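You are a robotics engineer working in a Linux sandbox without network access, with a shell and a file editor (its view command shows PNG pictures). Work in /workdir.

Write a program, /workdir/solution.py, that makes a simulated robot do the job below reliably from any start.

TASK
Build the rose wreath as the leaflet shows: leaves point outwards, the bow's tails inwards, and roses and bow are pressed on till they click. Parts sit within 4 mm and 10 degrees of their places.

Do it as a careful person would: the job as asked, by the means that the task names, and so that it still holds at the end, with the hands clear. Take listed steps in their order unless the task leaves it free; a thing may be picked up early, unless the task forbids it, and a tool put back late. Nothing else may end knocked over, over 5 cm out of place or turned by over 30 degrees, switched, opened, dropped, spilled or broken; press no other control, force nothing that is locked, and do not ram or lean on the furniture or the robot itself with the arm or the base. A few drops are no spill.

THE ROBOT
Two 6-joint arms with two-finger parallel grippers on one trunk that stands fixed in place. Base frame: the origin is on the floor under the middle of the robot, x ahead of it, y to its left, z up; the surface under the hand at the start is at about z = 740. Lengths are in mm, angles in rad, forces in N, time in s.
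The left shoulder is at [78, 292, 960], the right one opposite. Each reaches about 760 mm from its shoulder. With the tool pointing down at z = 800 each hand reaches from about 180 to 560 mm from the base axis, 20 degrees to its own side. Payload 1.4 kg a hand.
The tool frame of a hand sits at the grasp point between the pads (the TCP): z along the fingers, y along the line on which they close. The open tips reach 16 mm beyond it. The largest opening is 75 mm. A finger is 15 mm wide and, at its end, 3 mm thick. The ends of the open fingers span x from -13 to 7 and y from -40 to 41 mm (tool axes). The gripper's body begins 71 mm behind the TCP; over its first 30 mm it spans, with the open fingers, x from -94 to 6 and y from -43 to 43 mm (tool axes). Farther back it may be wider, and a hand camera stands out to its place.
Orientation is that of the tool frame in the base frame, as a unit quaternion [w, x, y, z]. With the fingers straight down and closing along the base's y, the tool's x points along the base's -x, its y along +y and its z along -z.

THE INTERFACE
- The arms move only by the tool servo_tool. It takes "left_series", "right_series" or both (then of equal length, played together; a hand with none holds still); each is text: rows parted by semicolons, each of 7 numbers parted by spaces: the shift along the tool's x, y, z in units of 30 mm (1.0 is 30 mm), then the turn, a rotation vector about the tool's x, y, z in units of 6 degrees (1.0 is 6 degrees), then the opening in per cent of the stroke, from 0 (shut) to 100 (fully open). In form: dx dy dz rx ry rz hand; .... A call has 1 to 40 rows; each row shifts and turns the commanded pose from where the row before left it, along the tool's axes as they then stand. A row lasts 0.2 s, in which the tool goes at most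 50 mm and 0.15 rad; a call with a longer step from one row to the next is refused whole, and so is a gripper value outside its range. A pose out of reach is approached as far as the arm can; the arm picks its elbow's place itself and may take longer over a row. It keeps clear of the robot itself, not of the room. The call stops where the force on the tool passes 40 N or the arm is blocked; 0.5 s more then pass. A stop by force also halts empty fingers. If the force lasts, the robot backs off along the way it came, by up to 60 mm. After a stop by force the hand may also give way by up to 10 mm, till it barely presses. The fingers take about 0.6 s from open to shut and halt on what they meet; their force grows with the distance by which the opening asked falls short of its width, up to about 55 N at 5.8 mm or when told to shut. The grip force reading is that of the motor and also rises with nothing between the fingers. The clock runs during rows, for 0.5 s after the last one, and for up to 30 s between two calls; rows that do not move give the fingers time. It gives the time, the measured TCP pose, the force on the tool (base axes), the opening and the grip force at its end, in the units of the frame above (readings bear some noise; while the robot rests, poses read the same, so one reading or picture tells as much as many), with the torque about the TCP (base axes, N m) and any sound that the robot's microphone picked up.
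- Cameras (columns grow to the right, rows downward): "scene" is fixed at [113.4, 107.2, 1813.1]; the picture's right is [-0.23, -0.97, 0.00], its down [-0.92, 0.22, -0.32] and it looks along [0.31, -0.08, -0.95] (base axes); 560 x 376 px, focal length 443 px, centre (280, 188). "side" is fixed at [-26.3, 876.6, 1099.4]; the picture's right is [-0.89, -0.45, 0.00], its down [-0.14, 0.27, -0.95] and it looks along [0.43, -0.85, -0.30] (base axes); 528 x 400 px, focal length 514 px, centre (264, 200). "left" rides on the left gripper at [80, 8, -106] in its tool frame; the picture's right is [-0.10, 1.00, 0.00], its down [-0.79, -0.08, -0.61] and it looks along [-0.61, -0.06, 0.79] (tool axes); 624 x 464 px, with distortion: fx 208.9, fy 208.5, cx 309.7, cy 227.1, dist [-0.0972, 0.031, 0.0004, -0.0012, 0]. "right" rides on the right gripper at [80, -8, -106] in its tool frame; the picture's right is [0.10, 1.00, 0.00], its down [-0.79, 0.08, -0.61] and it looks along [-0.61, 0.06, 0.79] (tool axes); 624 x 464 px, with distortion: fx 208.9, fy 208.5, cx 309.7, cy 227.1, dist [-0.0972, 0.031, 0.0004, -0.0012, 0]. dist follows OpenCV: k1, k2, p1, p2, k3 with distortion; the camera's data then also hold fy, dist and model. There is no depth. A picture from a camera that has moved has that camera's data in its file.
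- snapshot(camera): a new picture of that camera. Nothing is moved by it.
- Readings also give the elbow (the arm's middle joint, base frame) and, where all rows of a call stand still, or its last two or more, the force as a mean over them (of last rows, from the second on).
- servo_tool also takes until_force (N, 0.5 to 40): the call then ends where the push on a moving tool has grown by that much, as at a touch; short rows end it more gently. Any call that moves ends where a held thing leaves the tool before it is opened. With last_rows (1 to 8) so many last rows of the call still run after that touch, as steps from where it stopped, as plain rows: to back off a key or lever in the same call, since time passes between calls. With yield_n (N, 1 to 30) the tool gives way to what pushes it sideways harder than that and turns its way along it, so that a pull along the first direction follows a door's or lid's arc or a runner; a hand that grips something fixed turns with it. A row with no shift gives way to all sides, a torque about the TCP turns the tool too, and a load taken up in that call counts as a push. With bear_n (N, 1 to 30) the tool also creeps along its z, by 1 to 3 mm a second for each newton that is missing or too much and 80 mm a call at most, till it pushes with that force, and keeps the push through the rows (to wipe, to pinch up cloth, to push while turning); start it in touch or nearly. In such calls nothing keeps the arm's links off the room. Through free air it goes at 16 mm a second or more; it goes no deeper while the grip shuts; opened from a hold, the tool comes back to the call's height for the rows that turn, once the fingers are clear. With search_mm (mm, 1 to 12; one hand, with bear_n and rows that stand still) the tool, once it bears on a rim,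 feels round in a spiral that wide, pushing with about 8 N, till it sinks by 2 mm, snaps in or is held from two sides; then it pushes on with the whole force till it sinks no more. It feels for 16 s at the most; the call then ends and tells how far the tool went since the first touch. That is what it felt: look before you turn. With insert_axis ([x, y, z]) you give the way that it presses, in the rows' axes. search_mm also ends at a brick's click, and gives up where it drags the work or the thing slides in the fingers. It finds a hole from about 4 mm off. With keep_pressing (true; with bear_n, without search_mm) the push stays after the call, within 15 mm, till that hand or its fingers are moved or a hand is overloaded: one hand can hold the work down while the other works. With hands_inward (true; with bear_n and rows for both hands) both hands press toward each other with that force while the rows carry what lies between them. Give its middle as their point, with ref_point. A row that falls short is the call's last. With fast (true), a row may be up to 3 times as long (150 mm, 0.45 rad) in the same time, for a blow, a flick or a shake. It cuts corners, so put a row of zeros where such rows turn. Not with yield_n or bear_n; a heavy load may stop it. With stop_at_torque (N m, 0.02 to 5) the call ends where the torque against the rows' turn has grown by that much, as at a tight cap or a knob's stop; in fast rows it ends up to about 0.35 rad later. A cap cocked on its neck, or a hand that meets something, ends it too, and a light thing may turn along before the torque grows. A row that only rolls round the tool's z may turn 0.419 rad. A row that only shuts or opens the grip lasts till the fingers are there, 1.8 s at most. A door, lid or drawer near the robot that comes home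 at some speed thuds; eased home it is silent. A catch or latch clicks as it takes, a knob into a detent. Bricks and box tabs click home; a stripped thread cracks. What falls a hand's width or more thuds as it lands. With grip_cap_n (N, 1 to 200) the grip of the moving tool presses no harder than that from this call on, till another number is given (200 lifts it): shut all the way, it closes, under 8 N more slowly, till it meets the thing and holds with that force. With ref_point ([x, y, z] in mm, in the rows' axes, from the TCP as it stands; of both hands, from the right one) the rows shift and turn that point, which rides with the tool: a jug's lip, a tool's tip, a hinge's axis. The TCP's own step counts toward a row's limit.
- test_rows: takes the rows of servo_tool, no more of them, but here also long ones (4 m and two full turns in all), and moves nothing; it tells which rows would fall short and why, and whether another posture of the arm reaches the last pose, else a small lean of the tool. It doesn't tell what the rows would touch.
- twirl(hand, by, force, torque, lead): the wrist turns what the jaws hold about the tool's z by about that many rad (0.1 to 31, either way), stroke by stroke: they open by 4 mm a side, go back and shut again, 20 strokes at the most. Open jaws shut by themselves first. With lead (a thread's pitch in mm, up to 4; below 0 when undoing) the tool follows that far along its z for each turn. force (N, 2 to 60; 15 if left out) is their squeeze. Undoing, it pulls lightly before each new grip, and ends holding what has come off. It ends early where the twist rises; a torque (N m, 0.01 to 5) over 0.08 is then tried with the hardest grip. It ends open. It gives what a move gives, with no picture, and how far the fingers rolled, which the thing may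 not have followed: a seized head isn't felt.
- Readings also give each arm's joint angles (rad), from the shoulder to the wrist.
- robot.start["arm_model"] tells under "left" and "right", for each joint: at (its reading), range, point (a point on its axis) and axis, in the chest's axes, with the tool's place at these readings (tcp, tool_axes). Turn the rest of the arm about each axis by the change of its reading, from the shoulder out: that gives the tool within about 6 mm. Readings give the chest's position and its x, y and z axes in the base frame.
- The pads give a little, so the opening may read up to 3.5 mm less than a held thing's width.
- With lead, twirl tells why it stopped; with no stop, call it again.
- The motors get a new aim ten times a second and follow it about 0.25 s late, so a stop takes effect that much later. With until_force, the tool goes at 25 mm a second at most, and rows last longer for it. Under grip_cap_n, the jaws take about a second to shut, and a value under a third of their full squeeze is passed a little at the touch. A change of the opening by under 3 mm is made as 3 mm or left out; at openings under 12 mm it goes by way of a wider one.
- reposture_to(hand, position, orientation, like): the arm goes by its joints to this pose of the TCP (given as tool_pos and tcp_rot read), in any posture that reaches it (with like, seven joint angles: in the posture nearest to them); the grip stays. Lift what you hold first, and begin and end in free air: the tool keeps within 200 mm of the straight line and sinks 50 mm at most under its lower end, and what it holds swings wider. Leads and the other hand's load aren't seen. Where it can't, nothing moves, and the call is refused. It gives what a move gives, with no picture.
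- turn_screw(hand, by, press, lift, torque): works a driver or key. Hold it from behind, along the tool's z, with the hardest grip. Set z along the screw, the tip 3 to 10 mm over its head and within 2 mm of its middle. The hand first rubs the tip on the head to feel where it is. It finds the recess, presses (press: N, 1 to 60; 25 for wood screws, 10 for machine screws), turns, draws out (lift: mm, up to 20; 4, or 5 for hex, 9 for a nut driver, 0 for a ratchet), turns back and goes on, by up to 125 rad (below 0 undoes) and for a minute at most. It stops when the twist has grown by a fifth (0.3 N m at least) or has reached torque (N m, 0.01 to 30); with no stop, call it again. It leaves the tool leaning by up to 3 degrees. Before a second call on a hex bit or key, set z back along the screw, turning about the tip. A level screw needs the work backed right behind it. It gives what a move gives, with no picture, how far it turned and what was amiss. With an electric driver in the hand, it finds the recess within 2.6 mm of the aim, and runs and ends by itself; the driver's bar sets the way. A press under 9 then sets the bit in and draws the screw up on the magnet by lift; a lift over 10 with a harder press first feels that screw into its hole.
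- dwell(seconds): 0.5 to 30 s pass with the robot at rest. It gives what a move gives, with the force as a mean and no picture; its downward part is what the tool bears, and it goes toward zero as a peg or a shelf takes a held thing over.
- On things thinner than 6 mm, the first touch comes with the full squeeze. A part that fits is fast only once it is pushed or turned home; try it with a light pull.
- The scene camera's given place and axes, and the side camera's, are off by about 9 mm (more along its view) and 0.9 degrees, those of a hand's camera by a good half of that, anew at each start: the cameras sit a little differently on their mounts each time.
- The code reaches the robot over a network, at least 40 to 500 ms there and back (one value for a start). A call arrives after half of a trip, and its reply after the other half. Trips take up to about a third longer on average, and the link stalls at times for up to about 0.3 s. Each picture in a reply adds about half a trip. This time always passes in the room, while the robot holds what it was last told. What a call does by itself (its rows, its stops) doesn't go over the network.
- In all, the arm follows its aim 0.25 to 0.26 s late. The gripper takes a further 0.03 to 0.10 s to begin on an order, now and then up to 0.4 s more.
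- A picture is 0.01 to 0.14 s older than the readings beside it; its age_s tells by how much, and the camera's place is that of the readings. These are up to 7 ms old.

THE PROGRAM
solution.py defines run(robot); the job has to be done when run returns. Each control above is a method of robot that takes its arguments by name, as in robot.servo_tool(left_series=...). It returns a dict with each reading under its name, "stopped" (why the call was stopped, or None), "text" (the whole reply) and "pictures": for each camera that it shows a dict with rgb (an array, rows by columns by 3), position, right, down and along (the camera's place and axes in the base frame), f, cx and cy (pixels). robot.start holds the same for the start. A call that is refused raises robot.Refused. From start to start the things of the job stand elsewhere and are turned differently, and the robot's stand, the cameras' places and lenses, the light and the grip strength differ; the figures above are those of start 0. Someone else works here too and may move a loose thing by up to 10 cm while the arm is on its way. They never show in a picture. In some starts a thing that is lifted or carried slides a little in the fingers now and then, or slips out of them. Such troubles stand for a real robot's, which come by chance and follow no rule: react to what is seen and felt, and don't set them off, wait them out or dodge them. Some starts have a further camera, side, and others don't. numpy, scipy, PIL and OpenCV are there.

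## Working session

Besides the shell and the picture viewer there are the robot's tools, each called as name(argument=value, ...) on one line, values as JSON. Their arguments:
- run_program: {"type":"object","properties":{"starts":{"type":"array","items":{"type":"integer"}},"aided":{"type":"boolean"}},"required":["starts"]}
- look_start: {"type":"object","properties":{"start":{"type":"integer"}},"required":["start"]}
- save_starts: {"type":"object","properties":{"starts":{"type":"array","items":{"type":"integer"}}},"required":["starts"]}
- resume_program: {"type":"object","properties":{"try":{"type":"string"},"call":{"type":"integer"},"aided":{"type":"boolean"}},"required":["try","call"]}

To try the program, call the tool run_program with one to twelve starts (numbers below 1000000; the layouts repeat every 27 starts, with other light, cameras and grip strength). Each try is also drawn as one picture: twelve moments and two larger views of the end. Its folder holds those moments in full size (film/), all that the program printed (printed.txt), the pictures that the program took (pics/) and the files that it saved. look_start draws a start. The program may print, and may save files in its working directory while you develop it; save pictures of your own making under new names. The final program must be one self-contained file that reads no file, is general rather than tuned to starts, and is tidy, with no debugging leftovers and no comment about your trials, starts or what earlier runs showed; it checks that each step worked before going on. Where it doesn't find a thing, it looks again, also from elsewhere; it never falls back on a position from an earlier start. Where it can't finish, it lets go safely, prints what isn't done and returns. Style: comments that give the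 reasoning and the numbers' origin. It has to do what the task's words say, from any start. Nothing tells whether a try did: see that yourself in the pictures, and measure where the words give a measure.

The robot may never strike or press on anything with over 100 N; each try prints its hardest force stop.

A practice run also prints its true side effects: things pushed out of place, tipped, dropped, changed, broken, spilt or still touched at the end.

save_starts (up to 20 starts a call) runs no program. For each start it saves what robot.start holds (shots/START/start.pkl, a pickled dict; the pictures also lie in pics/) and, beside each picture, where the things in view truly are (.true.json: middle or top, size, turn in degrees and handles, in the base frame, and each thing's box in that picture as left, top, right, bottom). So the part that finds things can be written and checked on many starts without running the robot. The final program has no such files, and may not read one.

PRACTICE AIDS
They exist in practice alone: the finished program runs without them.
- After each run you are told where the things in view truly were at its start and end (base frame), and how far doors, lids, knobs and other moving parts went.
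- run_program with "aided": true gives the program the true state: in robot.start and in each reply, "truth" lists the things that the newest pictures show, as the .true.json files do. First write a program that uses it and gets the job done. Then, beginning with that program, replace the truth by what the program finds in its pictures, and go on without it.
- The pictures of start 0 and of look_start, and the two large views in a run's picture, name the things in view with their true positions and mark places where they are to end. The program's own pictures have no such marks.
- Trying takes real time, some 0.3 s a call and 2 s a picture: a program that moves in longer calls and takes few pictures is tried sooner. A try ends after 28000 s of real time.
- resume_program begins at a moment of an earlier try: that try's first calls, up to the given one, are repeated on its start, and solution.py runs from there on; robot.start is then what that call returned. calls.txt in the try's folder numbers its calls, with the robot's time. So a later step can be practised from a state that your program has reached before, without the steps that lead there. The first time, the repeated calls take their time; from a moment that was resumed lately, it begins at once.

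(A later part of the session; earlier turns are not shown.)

```bash
cd /workdir && cat src/j_fitting.py
```

```text
# ---------------------------------------------------------------- fitting one part

ROUGH, FINE = (8, 5, 3, 2, 2), (5, 3, 2, 2)  # how far from an outline edges are looked for, in pixels, round by round


def slip(arm, size):
    """The covariance of a held part's move: it mostly slides between the pads, or turns about the line on which they close."""
    M = freedoms(arm.tool @ pose(None, [0, 0, 8]), apply(arm.tool @ arm.hold, arm.load.shape.middle))
    return M @ loose([size, size / 2, size], np.array([0.03, 0.06, 0.03]) * size) @ M.T


def held_pose(arm, views):
    """The held part's guess; if it is not where it was in the fingers, other poses are tried."""
    shape, expected, best = arm.load.shape, arm.tool @ arm.anchor, None
    for attempt, move in enumerate(np.random.default_rng().multivariate_normal(np.zeros(6), slip(arm, 4.5), 30)):
        T = nudge(expected, move, apply(expected, shape.middle)) if attempt else arm.tool @ arm.hold
        guess = Guess(shape, T, slip(arm, 4 if attempt else 1.5), views, expected=expected)
        fit([guess], ROUGH)
        guess.worth = guess.share * guess.met.sum() * (1 if attempt else 1.25)  # a slip needs clear evidence
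        best = max(best or guess, guess, key=lambda each: each.worth)
        if attempt in (0, 10, 20) and best.best_share > (0.6 if attempt == 0 else 0.5):
            break
    say("    held", attempt, twist(arm.tool @ arm.hold, best.T, apply(best.T, shape.middle)) / ([1] * 3 + [DEG] * 3), best.met.round(), best.shown.round())  #DEV
    mark(views, "held %.2f" % best.share, (arm.load.kind, best.T))  #DEV
    return best


def screened(ways, point, screens):
    """For each direction, whether one of some points stands in the way of seeing a point from there."""
    along = ways @ (screens - point).T
    return ((along > 0) & (((screens - point) ** 2).sum(1) - along ** 2 < 4.5 ** 2)).any(1)


def offsets(count, spacing):
    """Aims for one attempt after another: the middle twice, then a spiral round it."""
    numbers = np.maximum(np.arange(count) - 1, 0)
    return spacing * np.sqrt(numbers)[:, None] * np.c_[np.cos(2.4 * numbers), np.sin(2.4 * numbers), 0 * numbers]


def leaf_tilt(side, share=1.0):
    """A leaf goes in with its blades raised and one side down, so that a corner of its tab leads."""
    return rot_y(-20 * DEG * share) @ rot_x(20 * DEG * share * side)


class Fitting:
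    """Brings a held part into its seat.  The arm can place it to a millimetre or so, which the fits only just allow;
    so both cameras measure it against the ring before each attempt, and its depth afterwards tells whether it went in."""

    def __init__(self, wreath, arm, seat):
        self.wreath, self.bench, self.arm, self.seat = wreath, wreath.bench, arm, seat
        self.part, self.witness = arm.load, None

    @property
    def now(self):
        return self.arm.tool @ self.arm.hold

    def go(self, T, within=None, step=4.0, touching=False):
        self.arm.go(T @ inv(self.arm.hold), within, step, touching)

    def arrive(self, T, points):
        """Carry the part to a pose over its seat, and have the other hand's camera watch some points of it from the side."""
        bench, arm, shape = self.bench, self.arm, self.part.shape
        bench.travel(arm, T @ inv(arm.hold))
        body = shape.sparse[np.linalg.norm(shape.sparse[:, None] - points, axis=2).min(1) > 16]
        screens = np.vstack([apply(T, body), apply(arm.tool, Shape(fingers(arm.width), 50).sparse)])
        watched, seated = apply(T, points), apply(self.wreath.place(self.seat), points)
        own = unit((arm.tool @ arm.eye)[:3, 3] - seated.mean(0))

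        def wish(ways):
            return 2.5 * ((ways @ own) ** 2 + np.abs(ways[:, 2] - 0.5) + np.mean([screened(ways, point, screens) for point in watched], 0))

        with contextlib.suppress(Trouble):  # one camera will do if it must
            self.witness = bench.stand(np.vstack([seated + 8 * UP, seated + 28 * UP]), wish, [bench.other(arm)], (215, 265, 320, 390))
        say("   witness", *(np.round(x, 1) for x in (bench.last if self.witness else [])), "own", own)  #DEV
        self.gauge(1.5, ROUGH)
        arm.anchor = arm.hold

    def views(self):
        return [self.bench.snap(arm) for arm in (self.witness, self.arm) if arm]

    def gauge(self, doubt=0.7, reaches=FINE):
        """Measure the ring, and the part in the fingers, where it may have slid from its anchor by so many mm.

        Were the anchor moved each time, the part would creep along whichever way the pictures tell the least of."""
        arm, views = self.arm, self.views()
        guess, ring = self.wreath.measure(views, self.part, self.now, slip(arm, doubt), reaches, arm.tool @ arm.anchor)
        if ring < 0.4:
            self.wreath.relocate([view.behind([(self.part.shape, self.now)]) for view in views])
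            self.wreath.measure(views, self.part, self.now, slip(arm, doubt), ROUGH)
            raise Trouble("the wreath has moved")
        slipped = guess.surprise > 3.5
        if guess.best_share < 0.45:
            T = held_pose(arm, guess.views).T
            slipped = gap(T, guess.T)[0] > 2
            guess = self.wreath.measure(views, self.part, T, slip(arm, 1.5), ROUGH)[0] if slipped else guess
        if guess.best_share < 0.3:
            raise Trouble("the %s is not seen in the fingers" % NAMES[self.part.kind])
        arm.hold = inv(arm.tool) @ guess.T
        say("      off anchor", twist(arm.tool @ arm.anchor, guess.T, guess.pivot) / ([1] * 3 + [DEG] * 3), "%.1f" % guess.surprise, slipped)  #DEV
        if slipped:
            arm.anchor = arm.hold

    # ---- arcs

    def arc_pose(self, heights, pinned, offset):
        """The pose with its two joints at these heights over their places, one of them exactly over its own."""
        place, neighbours = self.wreath.place(self.seat), self.wreath.neighbours(self.seat.quarter)
        ends = {way: (neighbours[way].T @ JOINTS[-way] if way in neighbours else place @ JOINTS[way])[:3, 3] + heights[way] * UP for way in JOINTS}
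        chord, own = unit(ends[1] - ends[-1]), (JOINTS[1] - JOINTS[-1])[:3, 3]
        R = rot_z(np.arctan2(chord[1], chord[0])) @ rot_y(-np.arcsin(chord[2])) @ rot_z(-np.arctan2(own[1], own[0]))
        return pose(R, ends[pinned] + offset - R @ JOINTS[pinned][:3, 3])

    def join_arc(self):
        """Lower the arc half way into one joint after the other, then right down.  An end that waits is kept clear by a tilt."""
        ways, clear, half = list(self.wreath.neighbours(self.seat.quarter)), RING_TOP + 2.2, 6.5
        joint = lambda way: self.wreath.neighbours(self.seat.quarter)[way].T @ JOINTS[-way]
        over = shifted(self.wreath.place(self.seat), (clear + 12) * UP)
        self.arrive(over, np.array([JOINTS[way][:3, 3] + RING_TOP * UP for way in ways]))
        waiting = ways
        for offset in offsets(5 + 4 * len(ways), 0.6):
            way = waiting[0]
            offset = offset - 0.5 * way * joint(way)[:3, 1]  # the dovetail is chamfered, but the arcs' ends are not
            far = (clear + 9, clear) if -way in waiting else (half + 1, half) if -way in ways else (clear, half)
            self.go(self.arc_pose({way: clear + 1, -way: far[0]}, way, offset), 1.0)
            self.gauge()
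            self.go(self.arc_pose({way: clear, -way: far[0]}, way, offset), 0.7)
            say("   arc over", way, offset, (inv(joint(way)) @ self.now @ JOINTS[way])[:3, 3])  #DEV
            self.go(self.arc_pose({way: half, -way: far[1]}, way, offset), step=2, touching=True)
            self.gauge(1.0, ROUGH)
            say("   arc down", *[(inv(joint(w)) @ self.now @ JOINTS[w])[:3, 3] for w in ways], self.arm.force)  #DEV
            waiting = [each for each in ways if (self.now @ JOINTS[each] - joint(each))[2, 3] > RING_TOP - 3.3]
            if not waiting:
                return self.go(self.arc_pose({-1: -1, 1: -1}, way, 0), step=2, touching=True)
        raise Trouble("the arc does not go into its joint")

    # ---- leaves

    def plant_leaf(self, side):
        """The tab has only half a millimetre of play.  Tilted, its lowest corner finds the slot from 1.5 mm off,
        slides down into the slot's own corner and sinks by 3 mm; only then is it raised upright."""
        arm, mirror = self.arm, np.array([1, side, 1])
        corner, slot_corner = np.array([-1.2, -2.95 * side, -TAB]), np.array([-1.75, -3.55 * side, 0])

        def at(x, y, z, share=1.0):
            R = leaf_tilt(side, share)
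            return self.wreath.place(self.seat) @ pose(R, slot_corner + mirror * [x, y, z] - R @ corner)

        def where():
            return (apply(inv(self.wreath.place(self.seat)) @ self.now, corner) - slot_corner) * mirror

        def push(force, *poses, onset=-1.0):
            """More than some 4 N would turn the leaf in the fingers; much more than 1 N sideways would drag it out again."""
            path = np.vstack([line(A @ inv(arm.hold), B @ inv(arm.hold), 0.8) for A, B in zip((self.now,) + poses, poses)])
            strain = arm.strain(apply(self.now, corner), self.wreath.place(self.seat)[:3, :3] @ (mirror * force))
            arm.follow(arm.posture(path) + np.outer(ramp(np.arange(1, len(path) + 1) / len(path), onset, onset + 0.5), strain), touching=True)
            self.gauge(1.0, ROUGH)
            say("   leaf", force, where())  #DEV
            return where()

        self.arrive(at(2, 3.6, 18), np.array([[0, 0, -8.0], [0, 0, -2]]))
        for x, y, _ in offsets(10, 0.8) + [1.9, 3.4, 0]:
            self.go(at(x, y, 4.5), 1.2)
            self.gauge()
            self.go(at(x, y, 2.5), 0.7)
            say("   leaf over", where())  #DEV
            x, y, z = push([-0.45, -0.45, -1.8], at(x, y, -1.5), at(x - 0.9, y - 2.5, -3.2), onset=0.5)
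            for force in (0.8, 1.2):
                if -2.4 < z < -0.2 and -1 < x < 3.5:
                    x, y, z = push([-0.45, -force, -1.8], at(x - 0.3, y - 1.5, z - 1.5))
            if z < -1.5:
                x, y, z = push([-0.2, -0.2, -2], *(at(x - 0.25 * k, y - 0.25 * k, z - 0.7 * k, 1 - k / 3) for k in (1, 2, 3)))
            before = 0
            while -9.5 < z < min(-3, before - 0.5):
                before, (x, y, z) = z, push([0, 0, -1], at(x, y, -TAB - 1, 0), onset=0.5)
            if z < -6:
                return
            self.go(shifted(self.now, (5 - z) * UP))
        raise Trouble("the leaf does not go into its slot")

    # ---- roses and bow

    def press_on(self, T):
        """Set the socket on the peg, where it sinks to a detent 2 mm short of home, and press till it clicks."""
        host = self.wreath.arcs[self.seat.quarter]
        local = inv(host.T) @ T
        at = lambda offset: shifted(host.T @ local, offset)
        height = lambda: (self.now - at(0))[2, 3]
        self.arrive(at(40 * UP), np.array([[0, 0, 3.0]]))  # from this height the hand's own camera still sees the peg
        self.arm.clicked, drift = False, np.zeros(3)  # how the joints' friction bends the way down
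        for offset in offsets(10, 0.8):
            self.go(at(offset - drift + 12 * UP), 1.5, step=6)
            self.gauge()
            self.go(at(offset - drift + 10 * UP), 0.7)
            over = self.now
            say("   peg over", (self.now - at(0))[:3, 3])  #DEV
            self.go(at(offset - drift + 1.5 * UP), step=2, touching=True)
            say("   peg down", (self.now - at(0))[:3, 3], self.arm.force)  #DEV
            drift += 0.4 * ((self.now - over)[:3, 3] * [1, 1, 0] - drift)
            if 4.5 < height() < 6:  # on top of the peg it stays at 7 mm; this may be the socket's mouth
                self.arm.press(self.now[:3, 3], (6,))
                say("   peg pushed", (self.now - at(0))[:3, 3])  #DEV
            if height() <= 4.5:
                self.arm.press(self.now[:3, 3], (8, 14, 20, 26, 32))
            if self.arm.clicked:
                return
        raise Trouble("the %s does not click on" % NAMES[self.part.kind])
```

```bash
cd /workdir && cat src/k_build.py
```

```text
# ---------------------------------------------------------------- the job

def is_there(guess):
    """Whether a picture bears a guess out, by its edges or else its colours, or shows too little of it to tell."""
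    return guess.share > 0.35 or guess.shown.sum() < 40 or cover(guess.shape, guess.views, guess.pivot, 0)(guess.T[None])[0] > 0.6


class Builder:
    """Always works on the leaflet's first unfinished step, one move at a time, from what is known just then."""

    def __init__(self, robot):
        self.bench = Bench(robot)
        self.wreath = Wreath(self.bench)
        self.part = self.origin = None  # the part last handled, and the tool's pose where it was picked up
        self.obstacle = None  # a part that keeps the fingers from another one
        self.mishaps = 0  # with the part that is now in the fingers
        self.step = None  # the leaflet's step that is to be checked once it is done

    def loose_parts(self):
        return [part for part in self.bench.parts if not part.seat]

    def in_the_way(self, part):
        radius = WREATH_RADIUS if self.wreath.arcs else PLACE_RADIUS
        return part is self.obstacle or distances(part, self.wreath.frame[None, :2, 3])[0] < radius and part.setbacks < 4

    # ---- planning

    def ways(self, part):
        """All the ways to fit a part: the seat, a leaf's low side, and the poses to go through."""
        seats = [seat for seat in self.wreath.seats if seat.kind == part.kind and not seat.part]
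        step = next(seats for seats in self.wreath.steps.values() if any(seat.kind == part.kind and not seat.part for seat in seats))
        places = [(seat, self.wreath.place(seat)) for seat in seats if seat in step]
        if part.kind == "looped":  # any heading will do at which the loop lies on the table
            turned = np.array([places[0][1] @ pose(rot_z(angle * DEG)) for angle in range(0, 360, 15)])
            return [(seats[0], 0, [T]) for T in turned[self.bench.ground.clears(turned, part.shape.sparse, 14, -1)]]
        if part.kind == "leaf":
            tab = pose(None, [0, 0, -TAB])
            return [(seat, side, [T @ pose(leaf_tilt(side)) @ inv(tab), T]) for seat, T in places for side in (-1, 1)]
        return [(seat, 0, [T]) for seat, T in places]

    def planner(self, part, direct):
        bench, middle = self.bench, self.wreath.frame[:3, 3]
        heights, boards = bench.heights(part), bench.calibration.boards
        reserved = Heights(heights.top.copy(), heights.table)
        reserved.top[reserved.within(middle, PLACE_RADIUS + 6)] = TABLE + 50
        # Parts are put down on, between or just behind the boards, where nothing else is kept.
        places = grid(boards[:, 0].mean() + np.arange(-130, 231, 12), np.arange(boards[1, 1] - 110, boards[0, 1] + 110, 12))
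        room = np.maximum(reserved.room(places, TABLE), reserved.room(places, BOARD_TOP))
        size = np.ptp(part.shape.sparse[:, :2], axis=0).max() / 2
        costs = np.where(room > min(size + 4, 40), ramp(room, size + 35, size) + np.linalg.norm(places - middle[:2], axis=1) / 400, np.inf)
        if part is self.obstacle:
            costs[np.linalg.norm(places - part.middle[:2], axis=1) < 100] = np.inf
        spots = []
        while len(spots) < 14 and np.isfinite(costs.min()):
            spots.append([*places[costs.argmin()], costs.min()])
            costs[np.linalg.norm(places - spots[-1][:2], axis=1) < 65] = np.inf
        ways = self.ways(part)
        return ways, Planner(bench.arms, part, np.array([way[2] for way in ways]), direct, heights, reserved, np.reshape(spots, (-1, 3)))

    # ---- taking and leaving

    def approach(self, arm, part, T):
        """Bring the tool to a pose at a part.  A last picture on the way in corrects both poses; gives it and the tool's."""
        bench = self.bench
        bench.travel(arm, T @ pose(None, [0, 0, -APPROACH]))
        view = bench.snap(arm)
        guess = Guess(part.shape, part.T, loose(1.5, 0.015), [view.behind(bench.around(part.middle, part))])
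        fit([guess], ROUGH)
        say("    before", twist(part.T, guess.T, part.middle)[:3], guess.met.round(), guess.shown.round(), "%.2f" % cover(part.shape, guess.views, part.middle, 0)(guess.T[None])[0])  #DEV
        mark(guess.views, "before", (part.kind, guess.T))  #DEV
        if not is_there(guess):
            raise Trouble("the %s has been moved" % NAMES[part.kind])
        T, part.T = guess.T @ inv(part.T) @ T, guess.T
        arm.go(T @ pose(None, [0, 0, -APPROACH / 2]), 2.5, step=10)
        arm.go(T, 1.5, step=6)
        return view, T

    def push(self, part, arm, T, move):
        arm.opening = 0
        part.pushes += 1
        _, T = self.approach(arm, part, T)
        T = shifted(T, -1.0 * UP * (apply(T, TIPS)[:, 2].min() < TABLE + 4))  # a blade's tip lies right on the table
        arm.go(T, touching=True)
        arm.go(shifted(T, move), step=3, touching=True)
        part.T = shifted(part.T, move - 15 * unit(move))
        arm.go(arm.tool @ pose(None, [0, 0, -APPROACH]), step=8)

    def pick(self, arm, part, grasp, T):
        bench, grasps = self.bench, grasps_of(part.kind)
        arm.opening = grasps.needs[grasp] / 0.75
        view, T = self.approach(arm, part, T)
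        self.origin, lay = T, part.T
        miss = (inv(arm.tool) @ T)[:3, 3] * [1, 0, 1]  # the closing fingers take out the rest
        arm.grip(0)
        say("    width", arm.width, grasps.widths[grasp], (inv(T) @ arm.tool)[:3, 3], miss)  #DEV
        arm.hold = arm.anchor = shifted(inv(grasps.held[grasp].astype(float)), miss)
        arm.load, arm.grasp, self.mishaps = part, grasp, 0
        if abs(arm.width + 1 - grasps.widths[grasp]) < 5:  # the pads give a little
            if not slotted(part.shape, part.T) or self.draw_out(arm, view):
                arm.go(bench.raised(arm, arm.tool, T[2, 3] + 30), step=8)
                held = held_pose(arm, [bench.snap(arm)])
                if is_there(held):
                    arm.hold = arm.anchor = inv(arm.tool) @ held.T
                    return
                arm.go(shifted(T, UP), step=6)
        part.failed.add((arm.side, grasps.grip[grasp]))
        self.release(arm)
        part.T = lay
        raise Trouble("the %s was not gripped well" % NAMES[part.kind])

    def draw_out(self, arm, before):
        """Draw a leaf out of a slot.  It leans there as far as it can, so it is set upright first: jammed, it would lift the board."""
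        leaf, boards = arm.tool @ arm.hold, self.bench.calibration.boards
        board = lying(boards[np.linalg.norm(boards[:, :2] - leaf[:2, 3], axis=1).argmin()])

        def in_place(view):
            guess = Guess(BOARD, board, loose(0.7, 0.003), [view.behind(self.bench.things())], trust=on_top)
            fit([guess], (2, 2))
            return guess.share

        for lean in (0, 0), (0, -2.5), (2.5, 0), (-2.5, 0), (0, 2.5):
            R = rot_z(heading_of(leaf)) @ rot(np.r_[lean, 0] * DEG)
            upright = pose(R, apply(leaf, -TAB / 2 * UP) + R @ (TAB / 2 * UP)) @ inv(arm.hold)
            arm.go(upright, step=2, touching=True)
            arm.go(shifted(upright, (TAB + 3) * UP), step=2, touching=True)
            shares = in_place(before), in_place(self.bench.snap(arm))
            say("    drawn out", shares)  #DEV
            if shares[1] > 0.65 * shares[0] - 0.1:
                return True
            arm.go(upright, step=2, touching=True)
        return False

    def release(self, arm):
        part = arm.load
        part.T = arm.tool @ arm.hold
        arm.grip(max(grasps_of(part.kind).needs[arm.grasp], arm.width + 10))
        arm.load = None
        arm.go(arm.tool @ pose(None, [0, 0, -APPROACH]), step=8)

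    def put_down(self, arm, T):
        self.bench.travel(arm, self.bench.raised(arm, T, T[2, 3] + 20))
        arm.go(shifted(T, 5 * UP), 2.5, step=8)
        arm.go(T, step=3, touching=True)
        self.release(arm)

    def fetch(self, kind, seats):
        """Choose a part, one that is in the way if there is any, look at it closely and pick it up."""
        wreath, parts = self.wreath, self.loose_parts()
        parts = [part for part in parts if part.kind != kind and self.in_the_way(part)] or [part for part in parts if part.kind == kind]
        if not parts:
            self.part = None
            self.bench.hunt()
            if any(part.kind == kind for part in self.loose_parts()):
                return
            raise Trouble("no %s is found" % NAMES[kind])
        # The farthest part goes first, while there are the most seats to choose from.
        part = self.part = min(parts, key=lambda part: (part is not self.obstacle, part.setbacks // 2, part is not self.part, not self.in_the_way(part),
                                                        -np.linalg.norm(part.middle - wreath.frame[:3, 3])))
        say("FETCH", part.kind, part.middle, "tilt %.0f" % (tilt_of(part.T) / DEG))  #DEV
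        near = [seat for seat in seats if seat.kind == part.kind and kind in ("plain", "leaf")
                and np.linalg.norm(apply(wreath.place(seat), part.shape.middle) - part.middle) < 40]
        self.bench.inspect(part, [wreath.place(seat) for seat in near])
        for seat in near:  # after a mishap it may be in its place all the same
            if wreath.holds(seat, part.T):
                return wreath.fill(seat, part)
        planner = self.planner(part, part.kind == kind)[1]
        cost, arm, grasp, T = planner.plan()
        # A part easily slips from an awkward grasp, so it is rather pushed to where it can be taken well.
        awkward = arm is None or planner.grasps.costs[grasp] >= (1.5 if (arm.side, planner.grasps.grip[grasp]) in part.failed else 4)
        if awkward and not slotted(part.shape, part.T) and part.pushes < (2 if arm else 3 + part.setbacks):
            outlook, *push = planner.push()
            say("  push %.1f" % outlook, "instead of %.1f" % cost, *([push[0].side, apply(push[1], [0, 0, 16]), push[2], push[1][:3, 2]] if push[0] else []))  #DEV
            if outlook < (11 if arm else np.inf):
                return self.push(part, *push)
        if arm is None:
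            near = [each for each in self.loose_parts() if each is not part and distances(each, part.middle[None, :2])[0] < 110]
            self.obstacle = min(near, key=lambda each: distances(each, part.middle[None, :2])[0] + 30 * each.setbacks, default=None)
            raise Trouble("no grasp for the %s" % NAMES[part.kind])
        say("  plan %.1f" % cost, arm.side, "grip", grasps_of(part.kind).grip[grasp], "cost %.1f" % grasps_of(part.kind).costs[grasp], "lean %.0f" % (180 - tilt_of(T) / DEG), "room %.2f" % arm.room(T), "at", part.middle)  #DEV
        self.pick(arm, part, grasp, T)

    def bring(self, arm, kind):
        """Fit the held part if it is due and can be fitted as it is held; else put it down where it can be taken better."""
        part, wreath = arm.load, self.wreath
        ways, planner = self.planner(part, part.kind == kind and self.mishaps < 2)
        cost, _, T, number = planner.deliver(arm, np.array([arm.grasp]), inv(arm.hold)[None], np.zeros(1))
        say("  BRING %.1f" % cost, "seat", None if number is None else (ways[number][0].quarter, ways[number][1]), *([] if T is None else [T[:3, 3], "lean %.0f" % (180 - tilt_of(T) / DEG), "room %.2f" % arm.room(T)]))  #DEV
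        if not np.isfinite(cost) or self.mishaps > 3:
            self.put_down(arm, shifted(self.origin, UP))
            raise Trouble("no place for the %s" % NAMES[part.kind])
        self.obstacle = None
        if number is None:
            part.setbacks += 0.5
            return self.put_down(arm, T)
        seat, side, _ = ways[number]
        fitting = Fitting(wreath, arm, seat)
        if kind == "looped":
            wreath.site = T @ arm.hold
            self.put_down(arm, T)
            self.bench.inspect(part)
        else:
            part.failed.add((arm.side, grasps_of(kind).grip[arm.grasp]))  # only matters if it has to be taken again
            if kind == "plain":
                fitting.join_arc()
            elif kind == "leaf":
                fitting.plant_leaf(side)
            else:
                fitting.press_on(T @ arm.hold)
            self.release(arm)
            part.T = wreath.measure(fitting.views(), part, part.T, loose(2, 0.06), ROUGH)[0].T
        clicked = kind not in ARCS + ("leaf",)
        if not wreath.holds(seat, part.T) and not clicked:
            raise Trouble("the %s does not sit in its place" % NAMES[kind])
        wreath.fill(seat, part)

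    # ---- the whole

    def review(self):
        """Look the wreath over; a part that is out of its place is taken again, unless it has clicked on or carries others."""
        wreath, self.step = self.wreath, None
        for quarter, arc in wreath.arcs.items():
            views = self.bench.close_views(arc.middle)
            for seat in wreath.seats:
                if seat.quarter == quarter and seat.part and seat.kind != "looped":
                    guess, _ = wreath.measure(views, seat.part, seat.part.T, loose(2, 0.06), ROUGH)
                    if guess.best_share < 0.35 or not wreath.holds(seat, guess.T):
                        print("In doubt: the %s on quarter %d." % (NAMES[seat.kind], quarter))
                        if seat.kind in ("plain", "leaf") and not any(part.host is seat.part for part in self.bench.parts):
                            self.part = seat.part
                            wreath.empty(seat)

    def recover(self):
        """Open a hand that has lost its part; that part is looked for below it."""
        for arm in self.bench.arms:
            if arm.dropped and arm.load:
                part, T = arm.load, arm.tool @ arm.hold
                part.T = resting(part.shape, T[None, :3, :3], apply(T, part.shape.middle)[None, :2], self.bench.ground)[0]
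                arm.load = None
                arm.grip(min(grasps_of(part.kind).needs[arm.grasp], 75))
                self.bench.inspect(part)
            arm.dropped = False

    def advance(self):
        """Make one move; tells whether there is more to do."""
        wreath = self.wreath
        self.recover()
        if self.step and self.step not in wreath.undone():
            self.review()
        if not wreath.undone():
            return False
        seats = [seat for seat in wreath.steps[wreath.undone()[0]] if not seat.part]
        holding = [arm for arm in self.bench.arms if arm.load]
        if holding:
            self.step = wreath.undone()[0] if wreath.arcs else None
            self.bring(holding[0], seats[0].kind)
        else:
            if not wreath.arcs:
                wreath.choose_site()
            self.fetch(seats[0].kind, seats)
        return True

    def survey(self):
        self.bench.recount(self.bench.calibrate())
        for _ in range(2):
            if self.bench.missing():
                self.bench.hunt()

    def build(self):
        setbacks = 0
        while setbacks < 40 and not (self.part and self.part.setbacks > 10):
            checkpoint(self)  #DEV
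            try:
                if not self.advance():
                    return
            except Trouble as trouble:
                print("Setback:", trouble)
                say("SETBACK", trouble)  #DEV
                setbacks, self.mishaps = setbacks + (1 if self.part else 10), self.mishaps + 1
                if self.part:
                    self.part.setbacks += 1

    def finish(self):
        """Let go of any part where it came from, and take both hands away."""
        for arm in self.bench.arms:
            with contextlib.suppress(Trouble):
                if arm.load:
                    self.put_down(arm, shifted(self.origin, UP))
        for arm in self.bench.arms:
            with contextlib.suppress(Trouble):
                self.bench.park(arm)
        print("Not done: " + ", ".join(self.wreath.undone()) + "." if self.wreath.undone() else "The wreath is built.")


def run(robot):
    builder = Builder(robot)
    try:
        builder.survey()
        builder.build()
    except (Trouble, robot.Refused) as trouble:
        print("Stopped:", trouble)
    builder.finish()
```

```bash
cd /workdir && cat src/g_grasps.py
```

```text
# ---------------------------------------------------------------- grasps

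APPROACH = 38.0  # the straight run along the fingers before a grasp and after a release


def grips(kind):
    """Pairs of faces that the fingers can close on: middle, direction, width, cost, and whether the part can be fitted so."""
    across = [rot_z(angle)[:, 0] for angle in np.arange(0, 180, 15) * DEG]
    if kind in ROSES:
        return [([0, 0, 20], [1, 0, 0], 44, 0, True), ([0, 0, 4], [1, 0, 0], 26, 0.8, False)]
    if kind == "leaf":
        return [([24, 0, 17.3], [0, 1, 0], 37.2, 0, True), ([0, 0, 0], [0, 1, 0], 6.9, 1.5, False), ([0, 0, -4], [1, 0, 0], 3, 2, False)] + \
               [([25, 12 * side, 18], unit(np.array([-0.25, -0.2 * side, 1])), 3, 2, False) for side in (-1, 1)]
    if kind == "bow":
        return [([0, 0, 20], [1, 0, 0], 19, 0.2, True), ([0, 0, 18], [0, 1, 0], 62.6, 0, True)] + \
               [([0, 0, 4], way, 26, 1.5, False) for way in across[::2]]
    return [([*polar(RING_MID, angle), 9.5], rot_z(angle * DEG)[:, 0], 34.6, abs(angle) / 30, True) for angle in (0, -15, 15, -29, 29)] + \
           [([*polar(RING_MID, angle), 18.5], way, 5.7, 2.5, False) for angle in PEGS[kind] for way in across]


class Grasps:
    """All the ways to hold one kind of part, as tool poses in the part's frame."""

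    DEPTHS = {5: 0.0, 8: 0.05, 11: 0.25, 13: 0.6}  # the tool's z at the contact, and the cost of so little overlap
    # For a part that is hard to reach, a grasp may be askew, or to one side so that one finger passes it closely.
    # The part then lines up as the fingers close.  The numbers are a turn in degrees and a shift along the tool's y.
    SKEWS = [(0 * UP, 0)] + [(rot_y(way) @ [angle, 0, 0], 0) for angle in (12, 24) for way in np.arange(0, 360, 60) * DEG] + \
            [(np.array([angle, 0, 0]), aside) for angle in (-24, -12, 0, 12, 24) for aside in (-4, 4)]

    def __init__(self, kind):
        self.points = thin(SHAPES[kind].surface, 2.5 if kind != "leaf" else 1.5).astype(np.float32)
        # A rose is the same at every turn about its axis.
        self.turns = np.array([pose(rot_z(angle * DEG)) for angle in range(0, 360, 15 if kind in ROSES else 360)])
        rounds = np.array([rot_y(angle) @ rot_z(flip) for angle in np.arange(0, 360, 7.5) * DEG for flip in (0, np.pi)])
        columns = []
        for grip, (middle, way, width, cost, fits) in enumerate(grips(kind)):
            frame = Rotation.align_vectors([way], [[0, 1, 0]])[0].as_matrix()
            for depth, shallow in self.DEPTHS.items():
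                straight = stack(frame @ rounds, middle) @ pose(None, [0, 0, -depth])
                for skew, aside in self.SKEWS[:1 if cost > 2 else 13 if kind in ROSES else None]:
                    angle = np.linalg.norm(skew)
                    turns = frame @ rounds @ rot(skew * DEG) if aside else frame @ rot(skew * DEG) @ rounds
                    tools = stack(turns, middle) @ pose(None, [0, aside, -depth])
                    numbers = width, cost + shallow + angle / 6 + 0.3 * abs(aside), fits and angle < 15, grip, aside
                    columns.append((tools.astype(np.float32), straight.astype(np.float32), *(np.full(len(rounds), x) for x in numbers)))
        self.tools, self.held, self.widths, self.costs, self.fits, self.grip, self.aside = (np.concatenate(column) for column in zip(*columns))
        # From above, a rose's petals hide its socket from the hand's camera, and so its tilt.
        self.blind = (kind in ROSES) * 0.7 * ramp(unit(spread_out(self.held, np.array([[80, 0, -106]]))[:, 0])[:, 2], 0.75, 0.95)
        self.needs, self.skewed = np.full(len(self.tools), -1.0), (self.tools != self.held).any((1, 2))

    def spans(self, tools, beside):
        """How far the part reaches towards either finger; endless if it meets the body."""
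        local = (self.points - tools[:, None, :3, 3]) @ tools[:, :3, :3]
        x, y, z = np.moveaxis(local, -1, 0)
        between_fingers = (z < 16 + beside) & (x < 7 + beside) & (x > finger_back(z) - beside)
        return np.where(z.min(1) < -55, np.inf, [np.where(between_fingers, side * y, -75).max(1) for side in (-1, 1)])

    def opening(self, chosen):
        """The opening that each grasp needs; endless where the fingers would close on something else, or slip over an edge."""
        unknown = np.unique(chosen[self.needs[chosen] < 0])
        for some in np.array_split(unknown, len(unknown) // 200 + 1):
            wide = 2 * self.spans(self.tools[some], 3.0).max(0)
            sound = (2 * self.spans(self.held[some], 0.5).max(0) < self.widths[some] + 4) & (wide < 67)
            sound &= ~self.skewed[some] | (self.spans(self.tools[some], -2.0).sum(0) > 0.88 * self.widths[some] - 2.5)
            self.needs[some] = np.where(sound, np.minimum(wide + 14 - 2 * np.abs(self.aside[some]), 75), np.inf)
        return self.needs[chosen]


grasps_of = functools.lru_cache(Grasps)


def leaning(arm, point, angles):
    """Turns of a tool at a point, from how far it points outwards and sideways and how it is rolled."""
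    out, side, roll = angles.T
    azimuth = np.arctan2(*(point[:2] - arm.kin.foot)[::-1])
    return (Rotation.from_euler("ZYX", np.c_[azimuth + 0 * out, -out, side]) * Rotation.from_rotvec(np.outer(roll, UP))).as_matrix() @ TOOL_DOWN


def effort(arm, T, width, least):
    """What it costs an arm to work at each tool pose; endless if a joint has less room than the least."""
    costs = np.full(len(T), np.inf)
    likely = np.flatnonzero((T[:, 2, 2] < -0.5) & (T[:, 2, 3] + 16 * T[:, 2, 2] - np.abs(T[:, 2, 1]) * (width / 2 + 3) > TABLE - 3))
    if len(likely):
        room = np.minimum(arm.room(T[likely]), arm.room(T[likely] @ pose(None, [0, 0, -APPROACH])))
        # The joints' jitter grows as the arm nears a stop or stretches out.
        costs[likely] = np.where(room > least, 5 * np.maximum(0.2 - room, 0) + 15 * np.maximum(0.06 - room, 0) + 2 * (1 + T[likely, 2, 2]), np.inf)
    return costs


def hindrance(T, opening, width, heights, give):
    """What the things around add to that, when the hand comes in along its fingers and shuts them; give is taken off the margins."""
    back = [T @ pose(None, [0, 0, -APPROACH * share]) for share in (0.3, 0.65, 1)]
    good = np.isfinite(opening)
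    for poses, widths in ((T, opening), (T, width), *((poses, opening) for poses in back)):
        good[good] = heights.free(poses[good], widths[good], -give, -1.5 * give)
    roomy = good.copy()
    roomy[good] = heights.free(T[good], opening[good], 4, 1.5) & heights.free(back[0][good], opening[good], 4, 3)
    return np.where(good, 0.8 * ~roomy, np.inf)


def takes(arm, grasps, P, chosen, tools, heights, least=-0.04, extra=None, give=0.0):
    """For each pose of a part and each chosen grasp: the least cost over the part's turns, and the tool pose that has it.

    Where an extra cost for each pair is given, only the cheapest pair of all is sure to be worked out."""
    T = (P[:, None, None] @ grasps.turns @ tools[:, None]).astype(np.float32)
    shape, T = T.shape[:3], T.reshape(-1, 4, 4)
    numbers = np.broadcast_to(chosen[:, None], shape).ravel()
    bounds = effort(arm, T, grasps.widths[numbers], least) + (0 if extra is None else np.repeat(extra.ravel(), shape[2]))
    order, costs = np.argsort(bounds)[:np.isfinite(bounds).sum()], np.full(len(T), np.inf)
    for begin in range(0, len(order), 500):
        some = order[begin:begin + 500]
        if extra is not None and costs.min() <= bounds[some[0]]:
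            break
        # A part never lies in the fingers quite as planned, which is what the margins were for.
        costs[some] = bounds[some] + hindrance(T[some], grasps.opening(numbers[some]), grasps.widths[numbers[some]], heights, give + 2 * bool(arm.load))
    best = costs.reshape(shape).argmin(2) + shape[2] * np.arange(shape[0] * shape[1]).reshape(shape[:2])
    return costs[best], T[best].astype(float)


def varied(tools, costs, count):
    """The cheapest of each bunch of grasps that point alike."""
    order, cell = np.argsort(costs)[:np.isfinite(costs).sum()], 0.15
    while len(order) > count:
        features = np.c_[tools[order, :3, 2] / cell, tools[order, :3, 0] / 1.2, tools[order, :3, 3] / (150 * cell)]
        order, cell = order[np.sort(np.unique(features.round(), axis=0, return_index=True)[1])], cell * 1.3
        if cell > 1:
            break
    return order[:count]


class Planner:
    """Works out the next move for one loose part: to a seat, or to a spot from which it can be brought there."""

    DETOUR = 3.0  # the cost of putting a part down and taking it up again

    def __init__(self, arms, part, seats, direct, heights, reserved, spots):
        """seats holds, for each way to fit the part, the poses that it goes through; direct tells whether it is due.

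        reserved is heights with the wreath's place filled, and spots are places to put it down, each with a cost."""
        self.arms, self.part, self.seats, self.direct = arms, part, seats, direct
        self.heights, self.reserved, self.spots, self.grasps = heights, reserved, spots, grasps_of(part.kind)

    def seating(self, arm, chosen, tools):
        give = 1.5 * (self.part.setbacks >= 1)  # a seat between other parts may leave little room
        costs, T = takes(arm, self.grasps, np.concatenate(self.seats), chosen, tools, self.heights, 0.03 if arm.load else 0.12, give=give)
        costs, T = (each.reshape(self.seats.shape[:2] + each.shape[1:]) for each in (costs, T))
        return np.where(self.grasps.fits[chosen], costs.mean(1) + self.grasps.blind[chosen], np.inf), T[:, -1]

    def onward(self, P):
        """What it will cost to go on from each pose."""
        grasps, best = self.grasps, np.full(len(P), np.inf)
        plain = np.flatnonzero(grasps.fits & (grasps.costs < 0.55))
        for arm in self.arms:
            rest = self.seating(arm, plain, grasps.held[plain])[0].min(0) + grasps.costs[plain]
            some = varied(grasps.tools[plain], rest, 20)
            if len(some):
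                costs, _ = takes(arm, grasps, P, plain[some], grasps.tools[plain[some]], self.heights, 0.05)
                best = np.minimum(best, (costs + rest[some]).min(1))
        # Where one more detour is needed, nearer and more upright is better.
        distance = np.linalg.norm(P[:, :2, 3] - self.seats[:, -1, :2, 3].mean(0), axis=1)
        return np.minimum(best, 1.5 * self.DETOUR + distance / 100 + 2 * (1 - P[:, 2, 2]))

    def releases(self):
        """Poses in which the part may be let go, and what each costs; it may lean, as long as it falls the right way."""
        kind, poses, costs = self.part.kind, [], []
        # A part that lies the wrong way up may have to be turned in two goes.
        tilts = RESTS[kind][:1] + [tilt for tilt in RESTS[kind] if self.part.T[2, 2] < 0.7 and 45 < np.hypot(*tilt) < 90]
        for tilt in tilts:
            rest, yaws = rot(np.r_[tilt, 0] * DEG), np.arange(0, 360, 30 if any(tilt) or kind not in ROSES else 360) * DEG
            R = np.tile([rot_z(yaw) for yaw in yaws], (len(self.spots), 1, 1))
            spots = np.repeat(self.spots, len(yaws), 0)
            P = resting(self.part.shape, R @ rest, spots[:, :2], self.heights)
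            under = self.reserved.under(spread_out(P, self.part.shape.sparse), 8)
            flat = (np.ptp(under, axis=1) < 1) & (under[:, 0] < BOARD_TOP + 1)
            R, spots, onward = R[flat], spots[flat], self.onward(P[flat]) + spots[flat, 2]
            leans = np.vstack([0 * UP, circle(18, 0, 4)])
            if kind == "leaf" and len(tilts) > 1 and tilt == tilts[0]:  # it only topples over its tips from 68 degrees on
                leans = np.vstack([leans, circle(34, 0, 8), [0, 50, 0]])
            for lean in leans * DEG:
                poses.append(resting(self.part.shape, R @ rot(lean) @ rest, spots[:, :2], self.heights))
                costs.append(self.DETOUR + onward + 4 * np.linalg.norm(lean))
        return pose(None, 1.5 * UP) @ np.concatenate(poses), np.concatenate(costs)

    def deliver(self, arm, chosen, tools, spent):
        """The cheapest end for any of some grasps: the cost, the grasp's place in the list, the tool's pose and the seat's number."""
        best = (np.inf, None, None, None)
        if self.direct:
            costs, T = self.seating(arm, chosen, tools)
            seat, i = np.unravel_index((costs + spent).argmin(), costs.shape)
            best = (costs[seat, i] + spent[i], i, T[seat, i], seat)
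        if best[0] > spent.min() + self.DETOUR + 0.5 and len(self.releases[1]):
            some = varied(tools, spent, 36)
            costs, T = takes(arm, self.grasps, self.releases[0], chosen[some], tools[some], self.heights, 0, self.releases[1][:, None] + spent[some])
            spot, i = np.unravel_index(costs.argmin(), costs.shape)
            best = min(best, (costs[spot, i], some[i], T[spot, i], None), key=lambda each: each[0])
        return best

    def plan(self):
        """The cost of the whole move, the arm, the grasp and the tool's pose at the part; awkward grasps are only tried in need."""
        grasps, best = self.grasps, (np.inf, None, None, None)
        fixed = slotted(self.part.shape, self.part.T)
        for low, high in ((0, 0.7), (0.7, 2.4), (2.4, 9)):
            if best[0] < low + self.DETOUR + 1:
                break
            chosen, options = np.flatnonzero((grasps.costs >= low) & (grasps.costs < high) & ~(grasps.skewed & fixed)), []
            for arm in self.arms:
                (costs,), (T,) = takes(arm, grasps, self.part.T[None], chosen, grasps.tools[chosen], self.heights)
                spent = costs + grasps.costs[chosen] + 1.5 * np.array([(arm.side, grasps.grip[i]) in self.part.failed for i in chosen])
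                good = varied(grasps.tools[chosen], spent, 250)
                options += [(spent[good].min(), arm, chosen[good], spent[good], T[good])] if len(good) else []
            for least, arm, numbers, spent, T in sorted(options, key=lambda option: option[0]):
                if least < best[0]:
                    cost, i, _, _ = self.deliver(arm, numbers, grasps.held[numbers], spent)
                    best = (cost, arm, numbers[i], T[i]) if cost < best[0] else best
        return best

    # ---- pushing

    def outlooks(self, moves):
        """What it will cost to take the part up after each of some moves along the table."""
        part, grasps, heights = self.part, self.grasps, self.heights
        rest = rot_z(heading_of(part.T)) @ rot(np.r_[RESTS[part.kind][0], 0] * DEG)
        ends = spread_out(moves, part.middle[None])[:, 0]
        P = resting(part.shape, moves[:, :3, :3] @ rest, ends[:, :2], heights)
        # Where no plain grasp will do, it is the better the less the arm has to stretch.
        costs = 3 + np.maximum(np.min([np.linalg.norm(ends[:, :2] - arm.kin.foot, axis=1) for arm in self.arms], 0) - 450, 0) / 20
        uneven = np.ptp(heights.under(spread_out(P, part.shape.sparse)), axis=1) > 1
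        plain = np.flatnonzero((grasps.costs < 0.55) & (grasps.tools[:, :3, 2] @ rest[2] < -0.5))
        plain = plain[varied(grasps.tools[plain], grasps.costs[plain], 40)]
        for arm in self.arms:
            costs = np.minimum(costs, takes(arm, grasps, P, plain, grasps.tools[plain], heights, 0.05)[0].min(1) + 1.5 * uneven)
        # It must not run into anything higher than what it rests on, nor come nearer to the table's edge than it is or than 50 mm.
        points = apply(part.T, part.shape.sparse)
        level = np.maximum(heights.under(points), np.quantile(heights.under(points), 0.8))
        edge = Heights(0 * heights.top, heights.table).room(np.vstack([part.middle, ends]), 0)
        return np.where(edge[1:] > min(edge[0], 50), costs + 15 * (heights.under(spread_out(moves, points)) > level + 2).mean(1), np.inf)

    def strokes(self):
        """Ways to push the part with a fingertip: where it starts, its move, and the part's own move in part and in full."""
        part, points = self.part, apply(self.part.T, self.grasps.points)
        spots = part.middle + at_height(grid(*[np.arange(-2.7, 2.7, 0.06) * part.shape.size] * 2), 0)
        spots[:, 2] = self.heights.under(spots, 6) + 1.5
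        gaps = np.where(points[:, 2] > spots[:, 2:] + 1.5, cdist(spots[:, :2], points[:, :2]), np.inf)
        ring = np.abs(gaps.min(1) - 10) < 1.2  # the shut tips are 14 by 6 mm
        spots, touched = spots[ring], points[gaps[ring].argmin(1)]
        some = np.unique((spots / (0.25 * part.shape.size)).round(), axis=0, return_index=True)[1]
        for spot, point, skew in ((spots[i], touched[i], skew) for i in some for skew in (-0.55, 0, 0.55)):
            way, turn, moves = rot_z(skew) @ unit((point - spot) * [1, 1, 0]), 0, [np.eye(4)]
            if way @ part.T[:3, 2] > 0 and abs(part.T[2, 1]) > 0.7:  # on its side, it is to topple back, not over
                continue
            # The touched point goes with the finger, and the part swings round it as a dragged thing does, till it slips off.
            for run in range(5, 61, 5):
                lever = rot_z(turn) @ ((point - part.middle) * [1, 1, 0])
                turn += 5 * np.cross(lever, way)[2] / (lever @ lever + 1.2 * part.shape.size ** 2)
                moves.append(nudge(np.eye(4), np.r_[run * way, turn * UP], point))
                slips = abs(turn - skew) > 0.95
                if run > 10 and (slips or run in (30, 60)):
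                    start = point - 10 * way
                    yield np.r_[start[:2], spot[2]], (run + 5) * way, moves[len(moves) * 2 // 3], moves[-1]
                if slips:
                    break

    def push(self):
        """The best push with shut fingers, for a part that is hard to take: its cost, the arm, the tool's first pose and its move."""
        part, best = self.part, (np.inf, None, None, None)
        whole, alone = (heights.including([(part.shape, part.T)]) for heights in (self.heights, Heights()))
        strokes = list(self.strokes())
        if not strokes:
            return best
        starts, moves, *stages = (np.array(column) for column in zip(*strokes))
        outlooks = np.mean([self.outlooks(stage) for stage in stages], 0)
        for arm in self.arms:
            R = leaning(arm, part.middle, grid(np.linspace(-0.2, 1.03, 8), [-0.4, 0, 0.4], np.arange(-1.6, 1.7, 0.4)))
            # The lowest corner of the fingers' end is to be at the start's height.
            T = stack(R, starts[:, None] - 16 * R[:, :, 2] + np.outer(np.abs(R[:, 2, :2]) @ [7, 3], UP)).reshape(-1, 4, 4)
            ways, costs = np.repeat(moves, len(R), 0), np.repeat(outlooks, len(R)) + effort(arm, T, 0, -0.02)
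            for some in np.array_split(np.argsort(costs), len(costs) // 500 + 1):
                if costs[some[0]] >= best[0]:
                    break
                totals = costs[some] + hindrance(T[some], np.zeros(len(some)), np.zeros(len(some)), whole, 0)
                tips = spread_out(stack(np.eye(3), 8 * unit(ways[some])) @ T[some], TIPS)
                touch = np.where(tips[..., 2] < alone.under(tips), tips[..., 2], 0).max(1) - apply(part.T, part.shape.sparse)[:, 2].min()
                totals += np.where(touch > 0, touch / part.shape.size * 4, np.inf)  # a push high up tips a part over
                for share in (0.35, 0.7, 1):
                    later = stack(np.eye(3), share * ways[some]) @ T[some]
                    totals[~self.heights.free(later, 0) | (arm.room(later) < -0.02)] = np.inf
                if totals.min() < best[0]:
                    best = totals.min(), arm, T[some[totals.argmin()]], ways[some[totals.argmin()]]
        return best
```

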